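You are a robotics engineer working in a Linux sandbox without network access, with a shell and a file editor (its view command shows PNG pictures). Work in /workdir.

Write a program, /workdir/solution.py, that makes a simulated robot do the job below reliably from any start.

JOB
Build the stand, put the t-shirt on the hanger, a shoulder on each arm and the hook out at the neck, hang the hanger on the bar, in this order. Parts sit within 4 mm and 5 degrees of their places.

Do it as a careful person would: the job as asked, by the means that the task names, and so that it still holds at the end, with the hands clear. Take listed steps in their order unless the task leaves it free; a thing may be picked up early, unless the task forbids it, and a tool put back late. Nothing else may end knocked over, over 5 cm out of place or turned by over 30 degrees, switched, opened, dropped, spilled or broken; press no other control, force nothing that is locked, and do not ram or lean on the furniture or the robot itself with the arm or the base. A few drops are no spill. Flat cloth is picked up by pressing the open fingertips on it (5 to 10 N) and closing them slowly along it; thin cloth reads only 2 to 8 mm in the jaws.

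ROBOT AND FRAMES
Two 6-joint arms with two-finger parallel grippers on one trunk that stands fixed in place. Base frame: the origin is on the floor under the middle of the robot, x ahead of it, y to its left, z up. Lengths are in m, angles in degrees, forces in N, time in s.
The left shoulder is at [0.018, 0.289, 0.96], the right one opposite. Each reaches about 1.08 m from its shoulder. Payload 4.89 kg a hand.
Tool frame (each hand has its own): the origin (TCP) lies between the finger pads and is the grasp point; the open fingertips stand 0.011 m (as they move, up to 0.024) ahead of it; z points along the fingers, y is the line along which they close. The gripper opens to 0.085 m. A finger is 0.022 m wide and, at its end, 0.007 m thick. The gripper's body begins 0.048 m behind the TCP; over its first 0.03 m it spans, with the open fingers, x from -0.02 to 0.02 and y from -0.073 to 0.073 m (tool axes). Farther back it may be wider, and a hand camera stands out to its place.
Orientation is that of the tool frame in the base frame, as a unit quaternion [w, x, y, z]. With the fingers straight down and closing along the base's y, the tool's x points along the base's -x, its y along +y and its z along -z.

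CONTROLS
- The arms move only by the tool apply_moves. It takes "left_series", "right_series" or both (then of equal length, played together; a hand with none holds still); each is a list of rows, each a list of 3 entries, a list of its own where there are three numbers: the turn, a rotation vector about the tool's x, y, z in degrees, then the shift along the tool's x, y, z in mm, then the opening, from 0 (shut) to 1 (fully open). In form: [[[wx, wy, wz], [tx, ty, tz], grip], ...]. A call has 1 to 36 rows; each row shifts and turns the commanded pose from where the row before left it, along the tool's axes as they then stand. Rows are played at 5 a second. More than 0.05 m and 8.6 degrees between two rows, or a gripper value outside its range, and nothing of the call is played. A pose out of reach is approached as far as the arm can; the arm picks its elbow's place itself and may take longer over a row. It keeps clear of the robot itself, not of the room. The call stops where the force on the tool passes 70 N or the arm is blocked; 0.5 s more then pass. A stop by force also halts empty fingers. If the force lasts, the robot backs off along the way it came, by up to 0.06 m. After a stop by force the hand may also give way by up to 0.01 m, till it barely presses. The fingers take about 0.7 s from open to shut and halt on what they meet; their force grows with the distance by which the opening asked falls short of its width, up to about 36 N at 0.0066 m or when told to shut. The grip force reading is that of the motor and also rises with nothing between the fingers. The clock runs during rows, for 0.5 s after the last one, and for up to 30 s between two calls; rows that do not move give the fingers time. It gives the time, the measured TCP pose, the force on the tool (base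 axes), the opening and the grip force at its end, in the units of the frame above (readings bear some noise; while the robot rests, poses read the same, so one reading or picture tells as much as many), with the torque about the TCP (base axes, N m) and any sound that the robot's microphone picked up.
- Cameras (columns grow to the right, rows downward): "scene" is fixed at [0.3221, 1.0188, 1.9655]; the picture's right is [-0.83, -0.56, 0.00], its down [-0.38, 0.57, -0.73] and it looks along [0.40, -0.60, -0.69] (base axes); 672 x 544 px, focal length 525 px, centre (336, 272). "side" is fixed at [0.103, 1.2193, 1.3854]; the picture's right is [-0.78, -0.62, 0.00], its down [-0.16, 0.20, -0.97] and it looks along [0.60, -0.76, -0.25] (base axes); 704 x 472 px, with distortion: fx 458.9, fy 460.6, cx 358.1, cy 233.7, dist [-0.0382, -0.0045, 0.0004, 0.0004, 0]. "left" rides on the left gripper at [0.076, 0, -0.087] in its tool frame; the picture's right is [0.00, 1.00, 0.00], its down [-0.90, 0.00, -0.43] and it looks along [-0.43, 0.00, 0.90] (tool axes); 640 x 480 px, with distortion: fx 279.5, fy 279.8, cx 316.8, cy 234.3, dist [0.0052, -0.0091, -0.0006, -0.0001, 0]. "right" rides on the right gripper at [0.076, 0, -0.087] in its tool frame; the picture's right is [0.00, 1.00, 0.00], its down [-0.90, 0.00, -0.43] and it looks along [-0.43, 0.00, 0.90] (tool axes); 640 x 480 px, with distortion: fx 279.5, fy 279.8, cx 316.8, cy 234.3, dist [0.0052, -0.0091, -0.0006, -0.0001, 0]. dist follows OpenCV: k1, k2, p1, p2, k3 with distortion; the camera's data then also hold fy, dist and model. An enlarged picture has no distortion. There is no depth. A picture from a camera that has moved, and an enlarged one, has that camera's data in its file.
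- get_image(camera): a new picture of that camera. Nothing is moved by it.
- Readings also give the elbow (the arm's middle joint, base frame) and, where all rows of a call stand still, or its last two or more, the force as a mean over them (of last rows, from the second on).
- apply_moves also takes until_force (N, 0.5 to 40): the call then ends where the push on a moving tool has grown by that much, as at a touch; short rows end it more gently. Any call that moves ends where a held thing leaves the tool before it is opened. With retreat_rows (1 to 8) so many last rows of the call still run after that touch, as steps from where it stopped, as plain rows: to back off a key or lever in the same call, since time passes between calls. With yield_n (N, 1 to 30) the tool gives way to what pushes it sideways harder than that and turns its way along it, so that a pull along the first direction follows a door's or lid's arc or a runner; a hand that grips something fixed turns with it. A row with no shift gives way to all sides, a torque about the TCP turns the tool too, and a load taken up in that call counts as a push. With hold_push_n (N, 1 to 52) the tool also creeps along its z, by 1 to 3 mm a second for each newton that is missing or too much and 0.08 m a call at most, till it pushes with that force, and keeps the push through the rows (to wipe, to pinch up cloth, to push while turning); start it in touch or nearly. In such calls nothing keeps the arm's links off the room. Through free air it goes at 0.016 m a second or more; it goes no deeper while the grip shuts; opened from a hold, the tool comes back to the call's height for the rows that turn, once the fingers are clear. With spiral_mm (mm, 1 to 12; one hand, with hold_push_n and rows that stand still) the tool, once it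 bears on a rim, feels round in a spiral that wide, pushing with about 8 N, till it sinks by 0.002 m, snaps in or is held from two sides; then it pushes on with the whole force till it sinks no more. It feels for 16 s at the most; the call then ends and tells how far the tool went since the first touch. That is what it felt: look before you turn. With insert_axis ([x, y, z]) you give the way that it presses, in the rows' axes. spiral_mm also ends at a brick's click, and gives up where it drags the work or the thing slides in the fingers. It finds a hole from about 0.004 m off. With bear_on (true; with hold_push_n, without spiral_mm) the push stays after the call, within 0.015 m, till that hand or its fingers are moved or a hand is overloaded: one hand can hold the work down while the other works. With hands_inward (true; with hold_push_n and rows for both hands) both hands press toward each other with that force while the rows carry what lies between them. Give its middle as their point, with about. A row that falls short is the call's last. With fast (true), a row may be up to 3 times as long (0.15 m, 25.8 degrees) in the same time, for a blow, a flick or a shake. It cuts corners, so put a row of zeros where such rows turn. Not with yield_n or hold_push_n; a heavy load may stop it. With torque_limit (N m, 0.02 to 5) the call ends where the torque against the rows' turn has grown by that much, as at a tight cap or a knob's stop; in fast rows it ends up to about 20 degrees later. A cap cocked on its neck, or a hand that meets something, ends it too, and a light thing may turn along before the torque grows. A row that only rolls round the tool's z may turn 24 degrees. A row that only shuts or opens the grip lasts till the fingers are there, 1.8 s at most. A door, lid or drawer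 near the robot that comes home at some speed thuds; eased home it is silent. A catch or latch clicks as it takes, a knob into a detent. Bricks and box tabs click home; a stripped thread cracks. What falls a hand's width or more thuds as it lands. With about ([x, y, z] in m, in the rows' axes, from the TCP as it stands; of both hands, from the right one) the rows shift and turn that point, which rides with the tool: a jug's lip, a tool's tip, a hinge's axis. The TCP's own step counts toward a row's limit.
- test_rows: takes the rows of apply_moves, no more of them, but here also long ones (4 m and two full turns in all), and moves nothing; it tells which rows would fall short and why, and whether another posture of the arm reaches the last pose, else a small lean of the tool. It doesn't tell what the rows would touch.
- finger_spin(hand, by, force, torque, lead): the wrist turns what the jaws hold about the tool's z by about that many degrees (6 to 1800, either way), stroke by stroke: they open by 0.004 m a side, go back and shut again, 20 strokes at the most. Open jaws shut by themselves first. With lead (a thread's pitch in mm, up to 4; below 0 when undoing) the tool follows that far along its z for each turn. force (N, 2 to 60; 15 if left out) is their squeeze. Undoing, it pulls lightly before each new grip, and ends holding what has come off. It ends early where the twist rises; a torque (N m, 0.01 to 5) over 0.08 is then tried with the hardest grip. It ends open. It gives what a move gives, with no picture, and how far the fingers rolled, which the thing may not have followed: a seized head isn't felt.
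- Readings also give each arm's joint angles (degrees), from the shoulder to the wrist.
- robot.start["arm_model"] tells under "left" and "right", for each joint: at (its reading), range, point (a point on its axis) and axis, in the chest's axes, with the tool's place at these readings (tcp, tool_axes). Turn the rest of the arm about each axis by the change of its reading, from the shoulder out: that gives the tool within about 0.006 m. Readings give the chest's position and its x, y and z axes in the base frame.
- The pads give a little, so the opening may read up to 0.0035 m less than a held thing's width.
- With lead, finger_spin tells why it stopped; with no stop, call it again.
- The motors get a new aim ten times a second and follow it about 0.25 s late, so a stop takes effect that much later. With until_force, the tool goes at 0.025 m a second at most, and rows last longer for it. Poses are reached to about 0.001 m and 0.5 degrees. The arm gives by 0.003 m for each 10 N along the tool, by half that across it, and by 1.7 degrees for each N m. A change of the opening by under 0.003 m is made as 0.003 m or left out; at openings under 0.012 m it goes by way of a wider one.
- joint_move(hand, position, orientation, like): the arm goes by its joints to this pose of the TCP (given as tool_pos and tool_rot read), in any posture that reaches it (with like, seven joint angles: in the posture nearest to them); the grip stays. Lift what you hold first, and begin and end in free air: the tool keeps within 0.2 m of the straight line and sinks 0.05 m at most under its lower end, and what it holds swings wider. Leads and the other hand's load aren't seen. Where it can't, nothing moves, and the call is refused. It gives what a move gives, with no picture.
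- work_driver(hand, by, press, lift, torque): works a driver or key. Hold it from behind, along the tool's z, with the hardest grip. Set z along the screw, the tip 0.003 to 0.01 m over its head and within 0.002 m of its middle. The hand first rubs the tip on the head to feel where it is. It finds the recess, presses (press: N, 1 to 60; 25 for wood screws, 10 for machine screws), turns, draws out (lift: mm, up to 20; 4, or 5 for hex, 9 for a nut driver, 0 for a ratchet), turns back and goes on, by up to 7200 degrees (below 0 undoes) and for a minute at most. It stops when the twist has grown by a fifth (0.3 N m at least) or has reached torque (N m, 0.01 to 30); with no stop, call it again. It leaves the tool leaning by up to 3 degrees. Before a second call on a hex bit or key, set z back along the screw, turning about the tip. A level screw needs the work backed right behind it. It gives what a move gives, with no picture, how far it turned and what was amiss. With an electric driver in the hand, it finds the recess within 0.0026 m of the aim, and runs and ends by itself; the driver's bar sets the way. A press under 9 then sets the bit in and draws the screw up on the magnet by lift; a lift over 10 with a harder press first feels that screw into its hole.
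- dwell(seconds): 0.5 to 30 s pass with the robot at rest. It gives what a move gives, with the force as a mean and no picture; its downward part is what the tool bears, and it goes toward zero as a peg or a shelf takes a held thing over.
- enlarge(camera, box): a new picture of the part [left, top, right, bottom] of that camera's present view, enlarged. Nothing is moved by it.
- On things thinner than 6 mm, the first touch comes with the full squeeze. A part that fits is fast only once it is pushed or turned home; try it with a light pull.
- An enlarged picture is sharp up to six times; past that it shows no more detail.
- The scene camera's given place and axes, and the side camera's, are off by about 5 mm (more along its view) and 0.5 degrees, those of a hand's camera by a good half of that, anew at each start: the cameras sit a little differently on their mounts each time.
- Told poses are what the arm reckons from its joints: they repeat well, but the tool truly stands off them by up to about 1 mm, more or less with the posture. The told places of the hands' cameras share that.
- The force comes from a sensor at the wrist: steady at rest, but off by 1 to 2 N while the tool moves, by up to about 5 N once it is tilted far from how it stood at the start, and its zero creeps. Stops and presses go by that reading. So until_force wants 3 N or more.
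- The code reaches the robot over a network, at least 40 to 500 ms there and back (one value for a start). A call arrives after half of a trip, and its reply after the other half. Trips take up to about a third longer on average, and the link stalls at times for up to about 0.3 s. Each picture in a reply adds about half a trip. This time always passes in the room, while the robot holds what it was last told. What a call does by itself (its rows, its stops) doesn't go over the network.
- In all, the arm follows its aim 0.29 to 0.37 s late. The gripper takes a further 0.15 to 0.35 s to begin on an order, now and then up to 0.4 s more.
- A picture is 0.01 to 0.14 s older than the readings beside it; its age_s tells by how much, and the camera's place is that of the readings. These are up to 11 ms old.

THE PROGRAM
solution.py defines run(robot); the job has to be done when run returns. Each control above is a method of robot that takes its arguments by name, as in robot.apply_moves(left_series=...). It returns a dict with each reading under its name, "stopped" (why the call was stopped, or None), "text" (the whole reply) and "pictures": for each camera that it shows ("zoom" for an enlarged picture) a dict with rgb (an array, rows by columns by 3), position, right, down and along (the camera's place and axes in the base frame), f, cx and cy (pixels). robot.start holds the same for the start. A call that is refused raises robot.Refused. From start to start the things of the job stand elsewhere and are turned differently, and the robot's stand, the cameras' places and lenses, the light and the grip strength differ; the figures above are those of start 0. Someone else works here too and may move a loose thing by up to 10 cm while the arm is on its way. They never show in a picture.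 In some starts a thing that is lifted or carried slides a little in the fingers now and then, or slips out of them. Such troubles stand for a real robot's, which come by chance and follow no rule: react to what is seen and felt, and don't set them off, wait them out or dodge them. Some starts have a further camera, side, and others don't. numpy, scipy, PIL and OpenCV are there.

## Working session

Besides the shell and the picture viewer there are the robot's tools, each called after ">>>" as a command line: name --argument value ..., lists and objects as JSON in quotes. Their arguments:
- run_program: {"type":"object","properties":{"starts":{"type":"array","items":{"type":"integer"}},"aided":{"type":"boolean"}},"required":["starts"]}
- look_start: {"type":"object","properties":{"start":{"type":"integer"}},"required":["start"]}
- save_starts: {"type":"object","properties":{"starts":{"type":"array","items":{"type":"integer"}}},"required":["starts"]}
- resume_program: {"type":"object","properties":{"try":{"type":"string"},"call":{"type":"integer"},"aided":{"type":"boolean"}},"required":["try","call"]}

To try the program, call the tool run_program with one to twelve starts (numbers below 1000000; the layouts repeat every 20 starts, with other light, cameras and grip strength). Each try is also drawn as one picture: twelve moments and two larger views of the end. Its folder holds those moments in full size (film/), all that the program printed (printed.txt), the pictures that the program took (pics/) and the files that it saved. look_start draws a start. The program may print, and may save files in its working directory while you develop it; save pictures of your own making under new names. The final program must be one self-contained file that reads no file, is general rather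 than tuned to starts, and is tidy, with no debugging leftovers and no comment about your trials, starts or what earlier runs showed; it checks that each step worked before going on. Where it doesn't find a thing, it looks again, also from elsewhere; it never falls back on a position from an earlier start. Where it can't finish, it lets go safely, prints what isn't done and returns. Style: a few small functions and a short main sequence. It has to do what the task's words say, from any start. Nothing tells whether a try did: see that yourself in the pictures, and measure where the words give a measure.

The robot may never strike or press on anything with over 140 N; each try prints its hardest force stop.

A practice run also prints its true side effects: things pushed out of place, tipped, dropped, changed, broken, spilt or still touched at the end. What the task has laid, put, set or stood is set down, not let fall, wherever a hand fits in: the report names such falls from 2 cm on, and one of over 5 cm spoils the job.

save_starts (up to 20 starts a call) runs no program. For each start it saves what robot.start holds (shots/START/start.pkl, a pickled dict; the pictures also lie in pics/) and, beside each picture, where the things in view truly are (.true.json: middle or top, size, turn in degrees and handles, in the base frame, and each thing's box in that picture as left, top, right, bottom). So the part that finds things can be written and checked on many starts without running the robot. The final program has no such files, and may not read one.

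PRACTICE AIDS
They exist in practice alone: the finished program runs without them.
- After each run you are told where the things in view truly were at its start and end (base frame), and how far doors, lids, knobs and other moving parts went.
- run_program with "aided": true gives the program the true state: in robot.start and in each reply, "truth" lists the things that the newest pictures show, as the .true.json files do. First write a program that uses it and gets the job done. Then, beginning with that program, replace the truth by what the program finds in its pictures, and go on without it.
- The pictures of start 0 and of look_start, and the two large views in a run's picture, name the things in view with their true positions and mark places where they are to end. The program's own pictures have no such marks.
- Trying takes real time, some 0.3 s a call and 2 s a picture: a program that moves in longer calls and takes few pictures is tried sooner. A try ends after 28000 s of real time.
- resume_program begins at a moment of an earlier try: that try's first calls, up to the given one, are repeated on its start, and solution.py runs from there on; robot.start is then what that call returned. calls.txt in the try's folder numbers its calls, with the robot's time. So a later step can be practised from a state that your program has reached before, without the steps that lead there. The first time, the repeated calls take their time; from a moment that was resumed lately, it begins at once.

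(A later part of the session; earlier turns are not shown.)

View /tmp/m1.png

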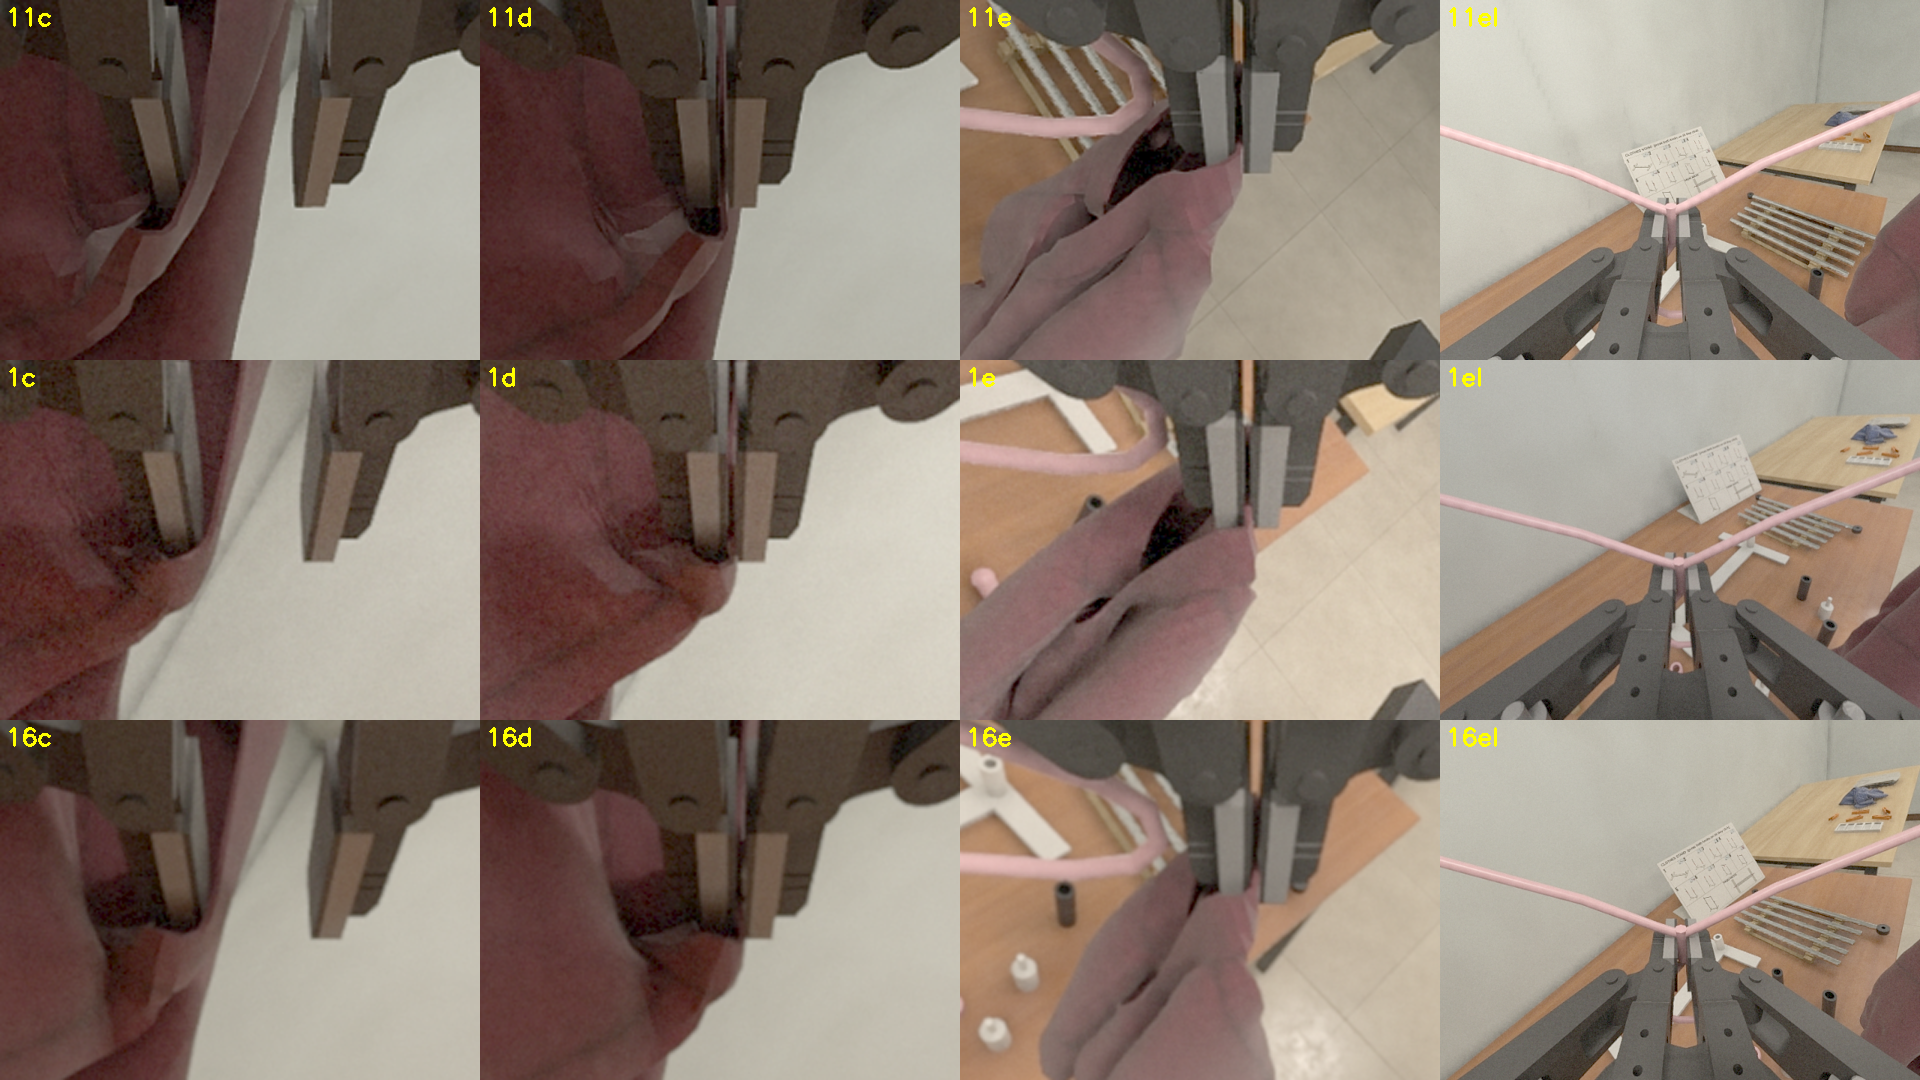

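```bash
cd /workdir && wc -l src/*.py exp/*.py dev/*.py | tail -80
```

```text
   179 src/a_core.py
    64 src/b_kin.py
    77 src/c_cam.py
   132 src/d_plan.py
    76 src/e_parts.py
   201 src/f_see.py
   142 src/g_find.py
   163 src/h_hold.py
   300 src/i_stand.py
    65 src/j_shirt.py
     2 exp/as0.py
   122 exp/as1.py
    74 exp/as2.py
   125 exp/common.py
    22 exp/dev.py
    40 exp/look1.py
     7 exp/r1.py
    30 exp/sh1.py
    61 exp/sh10.py
    91 exp/sh11.py
   116 exp/sh12.py
    82 exp/sh13.py
    17 exp/sh2.py
    38 exp/sh3.py
    43 exp/sh4.py
    28 exp/sh5.py
    28 exp/sh6.py
    48 exp/sh7.py
    70 exp/sh8.py
    23 exp/sh9.py
     5 dev/ed.py
    47 dev/fake.py
     5 dev/fits.py
    15 dev/kin.py
    36 dev/lib.py
    13 dev/mont.py
    61 dev/patch.py
     8 dev/short.py
    12 dev/show.py
    12 dev/t1.py
    16 dev/upright.py
     8 dev/vf.py
  2704 total
```

```bash
cd /workdir && cat src/a_core.py src/b_kin.py src/c_cam.py src/d_plan.py
```

```text
from contextlib import contextmanager
from itertools import chain as iter_chain, product

import numpy as np
import cv2
from scipy import ndimage, optimize
from scipy.spatial.distance import cdist
from scipy.spatial.transform import Rotation

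HANDS = ('left', 'right')
OTHER = {'left': 'right', 'right': 'left'}
SIDE = {'left': 1, 'right': -1}
X, Y, Z = np.eye(3)
SPAN = 0.085


class Failed(Exception):
    """A step did not work."""


def unit(v):
    return np.asarray(v, float) / np.linalg.norm(v)


def turn(axis, degrees):
    return Rotation.from_rotvec(unit(axis) * np.radians(degrees)).as_matrix()


def frame(p, R=np.eye(3)):
    T = np.eye(4)
    T[:3, :3], T[:3, 3] = R, p
    return T


def aim(p, along, camera_side):
    """Tool pose at p with the fingers along `along` and the camera toward `camera_side`."""
    z = unit(along)
    y = unit(np.cross(z, camera_side))
    return frame(p, np.column_stack([np.cross(y, z), y, z]))


def tool(p, yaw=0.0, lean=0.0, roll=0.0):
    """Tool pose: fingers down, leaned by `lean` toward the heading `yaw`, rolled about themselves."""
    return frame(p, turn(Z, yaw) @ turn(Y, 180 - lean) @ turn(Z, roll))


def shifted(T, d):
    return frame(T[:3, 3] + d, T[:3, :3])


def heading(degrees):
    return np.array([np.cos(np.radians(degrees)), np.sin(np.radians(degrees)), 0.0])


def yaw_of(v):
    return float(np.degrees(np.arctan2(v[1], v[0])))


def wrap(degrees, period=360):
    return (degrees + period / 2) % period - period / 2


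def angle_between(A, B):
    return float(np.degrees(Rotation.from_matrix(A[:3, :3].T @ B[:3, :3]).magnitude()))


def blend(A, B, s):
    w = Rotation.from_matrix(A[:3, :3].T @ B[:3, :3]).as_rotvec()
    return frame(A[:3, 3] + s * (B[:3, 3] - A[:3, 3]), A[:3, :3] @ Rotation.from_rotvec(w * s).as_matrix())


def steps_between(A, B, step, swing):
    return max(1, int(np.ceil(max(np.linalg.norm(B[:3, 3] - A[:3, 3]) / step, angle_between(A, B) / swing))))


def choose(options, rate, trouble):
    """The first option that rates well, else the best one that is possible at all."""
    best, top = None, 0
    for option in options:
        score = rate(option)
        if score >= 0.7:
            return option
        if score > top:
            best, top = option, score
    if not top:
        raise Failed(trouble)
    return best


def rows_of(start, poses, grip):
    rows = []
    for k, T in enumerate(poses):
        D = np.linalg.inv(start) @ T
        rows.append([np.degrees(Rotation.from_matrix(D[:3, :3]).as_rotvec()).tolist(), (D[:3, 3] * 1000).tolist(),
                     float(grip[k] if np.ndim(grip) else grip)])
        start = T
    return rows


class Rig:
    """The robot, its last readings and what it knows of the things round it."""

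    def __init__(self, robot):
        self.robot = robot
        self.now = dict(robot.start)
        self.fixed = {}
        self.loose = []
        self.held = dict.fromkeys(HANDS)
        self.sockets = {}
        self.mounts = {h: np.zeros(3) for h in HANDS}
        self.grip = {h: (1.0 if self.now[h + '_finger_gap'] > 0.08 else 0.0 if self.now[h + '_grip_force'] > 5 else self.now[h + '_finger_gap'] / SPAN) for h in HANDS}

    def call(self, name, **args):
        reply = getattr(self.robot, name)(**args)
        self.now.update(reply)
        return reply

    def pose(self, hand):
        w, x, y, z = self.now[hand + '_tool_rot']
        return frame(self.now[hand + '_tool_pos'], Rotation.from_quat([x, y, z, w]).as_matrix())

    def gap(self, hand):
        return self.now[hand + '_finger_gap']

    def force(self, hand):
        return np.array(self.now[hand + '_force'])

    def torque(self, hand):
        return np.array(self.now[hand + '_torque'])

    def joints(self, hand):
        return np.delete(np.array(self.now[hand + '_joint angles']), 2)

    def play(self, paths, grips=None, **options):
        """Plays equally long lists of poses; returns why it was stopped, or None."""
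        self.grip.update(grips or {})
        rows = {h: rows_of(self.pose(h), path, self.grip[h]) for h, path in paths.items()}
        for h in paths:
            self.grip[h] = rows[h][-1][2]
        count = len(next(iter(rows.values())))
        for k in range(0, count, 36):
            reply = self.call('apply_moves', **{h + '_series': r[k:k + 36] for h, r in rows.items()}, **options)
            if reply['stopped']:
                return reply['stopped']
        return None

    def move(self, step=0.04, swing=8.0, rest=0, grips=None, options=None, **goals):
        """Straight moves through one pose or a list of poses for each hand named."""
        goals = {h: (g if isinstance(g, list) else [g]) for h, g in goals.items()}
        at = {h: self.pose(h) for h in goals}
        paths = {h: [] for h in goals}
        for k in range(len(next(iter(goals.values())))):
            n = max(steps_between(at[h], goals[h][k], step, swing) for h in goals)
            for h in goals:
                paths[h] += [blend(at[h], goals[h][k], (i + 1) / n) for i in range(n)]
                at[h] = goals[h][k]
        for h in goals:
            paths[h] += [at[h]] * rest
        return self.play(paths, grips, **(options or {}))

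    def go(self, hand, goal, **args):
        return self.move(**{hand: goal}, **args)

    def jaws(self, hand, opening, rows=3):
        self.play({hand: [self.pose(hand)] * rows}, {hand: opening})
        return self.gap(hand)

    def picture(self, camera, box=None):
        """A picture, with the camera's place corrected and a mask of what the robot doesn't hide."""
        if box is None:
            pic = self.call('get_image', camera=camera)['pictures'][camera]
        else:
            pic = self.call('enlarge', camera=camera, box=[int(v) for v in box])['pictures']['zoom']
        pic = {key: np.array(value) if isinstance(value, list) else value for key, value in pic.items()}
        balls = [arm_balls(h, self.joints(h), self.gap(h), NOTHING) for h in HANDS if h != camera]
        if camera in HANDS:
            pic['position'] = pic['position'] + self.pose(camera)[:3, :3] @ self.mounts[camera]
            balls.append(carried(self.pose(camera), np.vstack([HAND_BALLS[[2, 5, 6, 7]], finger_balls(self.gap(camera))])))
        return dict(pic, clear=clear_of(pic, np.vstack(balls)))


# ---------------------------------------------------------------- the arms

SHOULDER = np.array([0.06, 0.42, 0.96])
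UPPER, FORE, OFFSET, WRIST, HAND_LENGTH = 0.425, 0.392, 0.134, 0.1, 0.242
TOOL_AT_ZERO = np.array([[-1.0, 0, 0], [0, 0, -1], [0, -1, 0]])
LIMITS = np.array([[-170, 170], [-95, 112], [2, 164], [-66, 273], [-170, 170], [-175, 175]], float)
MIRROR = np.diag([1.0, -1, 1, 1])


def rot(k, degrees):
    c, s = np.cos(np.radians(degrees)), np.sin(np.radians(degrees))
    i, j = (k + 1) % 3, (k + 2) % 3
    R = np.eye(3)
    R[i, i], R[i, j], R[j, i], R[j, j] = c, -s, s, c
    return R


def links(hand, q):
    """Tool pose and the corner points of the arm for six joint angles."""
    R1 = rot(2, -q[0])
    R2 = R1 @ rot(1, q[1])
    R3 = R2 @ rot(1, q[2])
    R4 = R3 @ rot(1, -q[3])
    R = R4 @ rot(0, q[4]) @ rot(1, q[5]) @ TOOL_AT_ZERO
    out = R1[:, 1]
    elbow = SHOULDER + UPPER * R2[:, 2]
    fore = elbow + FORE * R3[:, 2]
    knee = fore - OFFSET * out
    wrist = knee + WRIST * R4[:, 0]
    T = frame(wrist + HAND_LENGTH * R[:, 2], R)
    points = np.array([SHOULDER - 0.138 * out, elbow - 0.138 * out, elbow - 0.007 * out, fore - 0.007 * out, knee, wrist])
    return (T, points) if hand == 'left' else (MIRROR @ T @ MIRROR, points * [1, -1, 1])


def joints_for(hand, T, flip=1):
    """Joint angles that reach T with the elbow up, or None; `flip` picks the wrist's side."""
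    T = T if hand == 'left' else MIRROR @ T @ MIRROR
    w = T[:3, 3] - HAND_LENGTH * T[:3, 2] - SHOULDER
    radius = np.hypot(w[0], w[1])
    if radius < OFFSET + 0.01:
        return None
    swing = np.degrees(np.arctan2(w[1], w[0]) + np.arcsin(OFFSET / radius))
    R1 = rot(2, -swing)
    w, R = R1 @ w, R1 @ T[:3, :3] @ TOOL_AT_ZERO.T
    q5 = flip * np.degrees(np.arccos(np.clip(R[1, 1], -1, 1)))
    pitch = np.arctan2(flip * R[0, 1], flip * R[2, 1])
    q6 = np.degrees(np.arctan2(flip * R[1, 0], -flip * R[1, 2]))
    x, z = w[0] - WRIST * np.cos(pitch), w[2] + WRIST * np.sin(pitch)
    c = (x * x + z * z - UPPER ** 2 - FORE ** 2) / (2 * UPPER * FORE)
    if abs(c) > 1:
        return None
    q3 = np.arccos(c)
    q2 = np.arctan2(x, z) - np.arctan2(FORE * np.sin(q3), UPPER + FORE * np.cos(q3))
    q4 = wrap(np.degrees(q2 + q3 - pitch) - 103.5) + 103.5
    return np.array([-swing, np.degrees(q2), np.degrees(q3), q4, q5, q6])


def slack(q):
    """How far, in degrees, a posture is from the joints' ends, the stretched elbow and the lined-up wrist."""
    if q is None:
        return -100.0
    return float(min(np.min(q - LIMITS[:, 0]), np.min(LIMITS[:, 1] - q), q[2] - 12, abs(q[4]) - 15, 165 - abs(q[4])))


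# ---------------------------------------------------------------- cameras

LENS = np.array([0.076, 0.0, -0.087])


def axes_of(pic):
    return np.array([pic['right'], pic['down'], pic['along']], float)


def lens_of(pic):
    K = np.array([[pic['f'], 0, pic['cx']], [0, pic.get('fy', pic['f']), pic['cy']], [0, 0, 1.0]])
    return K, np.array(pic.get('dist', np.zeros(5)), float)


def project(pic, points):
    """Pixel coordinates (pixel centres at whole numbers) of points in the base frame."""
    c = (np.asarray(points, float) - pic['position']) @ axes_of(pic).T
    K, (k1, k2, p1, p2, k3) = lens_of(pic)
    depth = np.maximum(c[..., 2], 1e-4)
    x, y = c[..., 0] / depth, c[..., 1] / depth
    r2 = np.minimum(x * x + y * y, 3.0)
    gain = 1 + r2 * (k1 + r2 * (k2 + r2 * k3))
    u = x * gain + 2 * p1 * x * y + p2 * (r2 + 2 * x * x)
    v = y * gain + p1 * (r2 + 2 * y * y) + 2 * p2 * x * y
    return np.stack([K[0, 0] * u + K[0, 2], K[1, 1] * v + K[1, 2]], -1) - 0.5


def rays(pic, pixels):
    pixels = np.asarray(pixels, float)
    flat = cv2.undistortPoints(pixels.reshape(-1, 1, 2) + 0.5, *lens_of(pic)).reshape(-1, 2)
    d = np.column_stack([flat, np.ones(len(flat))]) @ axes_of(pic)
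    return (d / np.linalg.norm(d, axis=1, keepdims=True)).reshape(pixels.shape[:-1] + (3,))


def on_level(pic, pixels, z):
    d = rays(pic, pixels)
    return pic['position'] + d * ((z - pic['position'][2]) / d[..., 2:])


def camera_at(rig, hand, T):
    R = T[:3, :3]
    return dict(rig.robot.start['pictures'][hand], position=T[:3, 3] + R @ LENS, right=R @ Y,
                down=R @ [-0.903, 0, -0.43], along=R @ [-0.43, 0, 0.903])


def in_view(pic, point):
    """Whether a hand camera shows a point, and not behind the gripper's body."""
    u, v = project(pic, point)
    return bool(25 < u < 615 and 25 < v < 350)


def zoom_on(rig, camera, point, size):
    """Enlarged picture of a field `size` metres wide round a point."""
    pic = camera_at(rig, camera, rig.pose(camera)) if camera in HANDS else rig.robot.start['pictures'][camera]
    full = np.array(pic['rgb'].shape[1::-1])
    half = full / 2 * np.clip(size * pic['f'] / np.linalg.norm(point - pic['position']) / full[0], 1 / 6, 1)
    middle = np.clip(project(pic, point), half, full - half)
    return rig.picture(camera, np.round(np.r_[middle - half, middle + half]))


def sighting(target, distance, yaw, lean, roll=0, off=5):
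    """Tool pose whose camera sees a target along a heading and lean, `off` degrees aside of the fingers' line."""
    R = tool(target, yaw, lean, roll)[:3, :3]
    return frame(target - distance * R[:, 2] - R @ turn(Y, off) @ LENS, R @ turn(Y, off))


def clear_of(pic, balls):
    """1 where none of the balls covers the picture."""
    mask = np.ones(pic['rgb'].shape[:2], np.float32)
    for ball in balls:
        towards = ball[:3] - pic['position']
        if towards @ pic['along'] > ball[3]:
            rim = project(pic, ball[:3] + (ball[3] + 0.003) * spokes(towards, 12))
            cv2.fillConvexPoly(mask, np.clip(rim, -9999, 9999).astype(np.int32), 0)
    return mask


# ---------------------------------------------------------------- keeping clear

TABLE = 0.72
ARM_BALLS = ((0, 1, 7, 0.06), (1, 2, 2, 0.065), (2, 3, 8, 0.045), (3, 4, 3, 0.078), (4, 5, 3, 0.055))
HAND_BALLS = np.array([[0, 0, -0.19, 0.045], [0, 0, -0.145, 0.045], [0, 0, -0.105, 0.04], [0.081, 0, -0.098, 0.033],
                       [0.05, 0, -0.125, 0.03], [0, 0, -0.068, 0.022], [0, 0.036, -0.07, 0.024], [0, -0.036, -0.07, 0.024],
                       [0, 0.058, -0.068, 0.016], [0, -0.058, -0.068, 0.016], [-0.034, 0, -0.098, 0.027]])
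TRUNK = np.array([[0, y, z, 0.17] for y in (-0.2, 0, 0.2) for z in (0.75, 0.9)])
NOTHING = np.zeros((0, 4))


def chain(a, b, radius, count=None):
    """Balls (x, y, z, radius) along a line."""
    count = count or int(np.linalg.norm(np.subtract(b, a)) / 0.015) + 2
    return np.column_stack([np.linspace(a, b, count), np.full(count, radius)])


def carried(T, balls):
    return np.column_stack([balls[:, :3] @ T[:3, :3].T + T[:3, 3], balls[:, 3]])


def finger_balls(gap):
    return np.array([[0, s * (gap / 2 + y), z, r] for s in (1, -1)
                     for y, z, r in ((0.003, 0.008, 0.011), (0.005, -0.012, 0.012), (0.015, -0.038, 0.016))])


def arm_balls(hand, q, gap, load):
    T, p = links(hand, q)
    own = carried(T, np.vstack([HAND_BALLS, finger_balls(gap), load]))
    return np.vstack([chain(p[a], p[b], r, n) for a, b, n, r in ARM_BALLS] + [own])


def distances(balls, others):
    """For each ball, the free distance to the nearest of the others."""
    if not len(others):
        return np.ones(len(balls))
    return (cdist(balls[:, :3], others[:, :3]) - others[:, 3]).min(1) - balls[:, 3]


def load_of(rig, hand):
    return rig.held[hand].balls() if rig.held[hand] else NOTHING


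def outward(hand, point):
    """The heading from a shoulder to a point."""
    return yaw_of(point - SHOULDER * [1, SIDE[hand], 1])


class Room:
    """What one arm has to keep clear of: the table, the things on it and the other arm."""

    def __init__(self, rig, hand, gap=None, load=None, beside=None, without=()):
        other = OTHER[hand]
        self.hand = hand
        self.gap = rig.gap(hand) if gap is None else gap
        self.load = load_of(rig, hand) if load is None else load
        self.things = np.vstack([NOTHING] + [balls for name, balls in rig.fixed.items() if name not in without]
                                + [part.balls() for part in rig.loose if part not in without])
        self.arm = arm_balls(other, rig.joints(other), rig.gap(other), load_of(rig, other)) if beside is None else beside

    def clearances(self, q):
        balls = arm_balls(self.hand, q, self.gap, self.load)
        return np.array([balls[:, 2] - balls[:, 3] - TABLE, distances(balls, self.things), distances(balls, self.arm),
                         np.r_[np.ones(12), distances(balls[12:], TRUNK)]])

    def ease(self, *poses):
        """1 where all poses are reached with room to spare, below 0 where one is not reached or collides."""
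        worst = 1.0
        for T in poses:
            q = joints_for(self.hand, T)
            worst = min(worst, slack(q) / 15)
            if worst < 0:
                break
            worst = min(worst, (self.clearances(q).min(1) / [0.003, 0.005, 0.008, 0.03]).min())
        return worst


def route(room, start, goal):
    """Joint angles along a free way between two postures."""
    need = np.minimum(np.array([[0.11], [0.035], [0.05], [0.04]]), np.minimum(room.clearances(start), room.clearances(goal)))
    need -= np.clip(need / 4, 0.002, 0.01)

    def between(a, b):
        return np.linspace(a, b, int(np.abs(b - a).max() / 1.5) + 2)[1:]

    def free(a, b):
        way = between(a, b)
        return all((room.clearances(q) > need).all() for q in np.vstack([way[::-6], way]))

    random = np.random.default_rng(0)
    low, high = LIMITS[:, 0] + 5, LIMITS[:, 1] - 5
    low[2], low[4], high[4] = 15, 25, 155
    trees = [[start]], [[goal]]
    for attempt in range(1500):
        mine, theirs = trees[attempt % 2], trees[1 - attempt % 2]
        branch = mine[random.integers(len(mine)) if attempt > 200 else 0]
        if attempt:
            via = branch[-1] + random.uniform(0, 0.7) * (theirs[0][0] - branch[-1])
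            via = np.clip(via + random.normal(size=6) * min(4 + attempt / 6, 25), low, high)
            if not free(branch[-1], via):
                continue
            branch = branch + [via]
            mine.append(branch)
        for meeting in sorted(theirs, key=lambda b: np.abs(b[-1] - branch[-1]).sum())[:2]:
            if free(branch[-1], meeting[-1]):
                corners = (branch + meeting[::-1])[::-1 if attempt % 2 else 1]
                return np.vstack([between(a, b) for a, b in zip(corners, corners[1:])])
    raise Failed(f'the {room.hand} arm has no free way')


def travel(rig, hand, goal, opening=None, rest=0):
    """Brings a hand to a pose by a way that keeps clear of everything known."""
    end = joints_for(hand, goal)
    room = Room(rig, hand, gap=None if opening is None else max(rig.gap(hand), opening * SPAN))
    if slack(end) < -8 or room.clearances(end)[:3].min() < -0.03:
        raise Failed(f'the {hand} hand cannot reach {goal[:3, 3].round(2)}')
    poses = [links(hand, q)[0] for q in route(room, joints_for(hand, rig.pose(hand)), end)]
    path = [rig.pose(hand)]
    for T, following in zip(poses, poses[1:]):
        if steps_between(path[-1], following, 0.049, 8.5) > 1:
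            path.append(T)
    stop = rig.go(hand, path[1:] + [goal], step=0.049, swing=8.5, rest=rest, grips=None if opening is None else {hand: opening})
    if stop or np.linalg.norm(rig.pose(hand)[:3, 3] - goal[:3, 3]) > 0.01:
        raise Failed(f'the {hand} hand did not get there: {stop}')


def park(rig, hand):
    home = tool([0.5, 0.5 * SIDE[hand], 1.12], 0, 20)
    if np.linalg.norm(rig.pose(hand)[:3, 3] - home[:3, 3]) > 0.02:
        travel(rig, hand, home)
```

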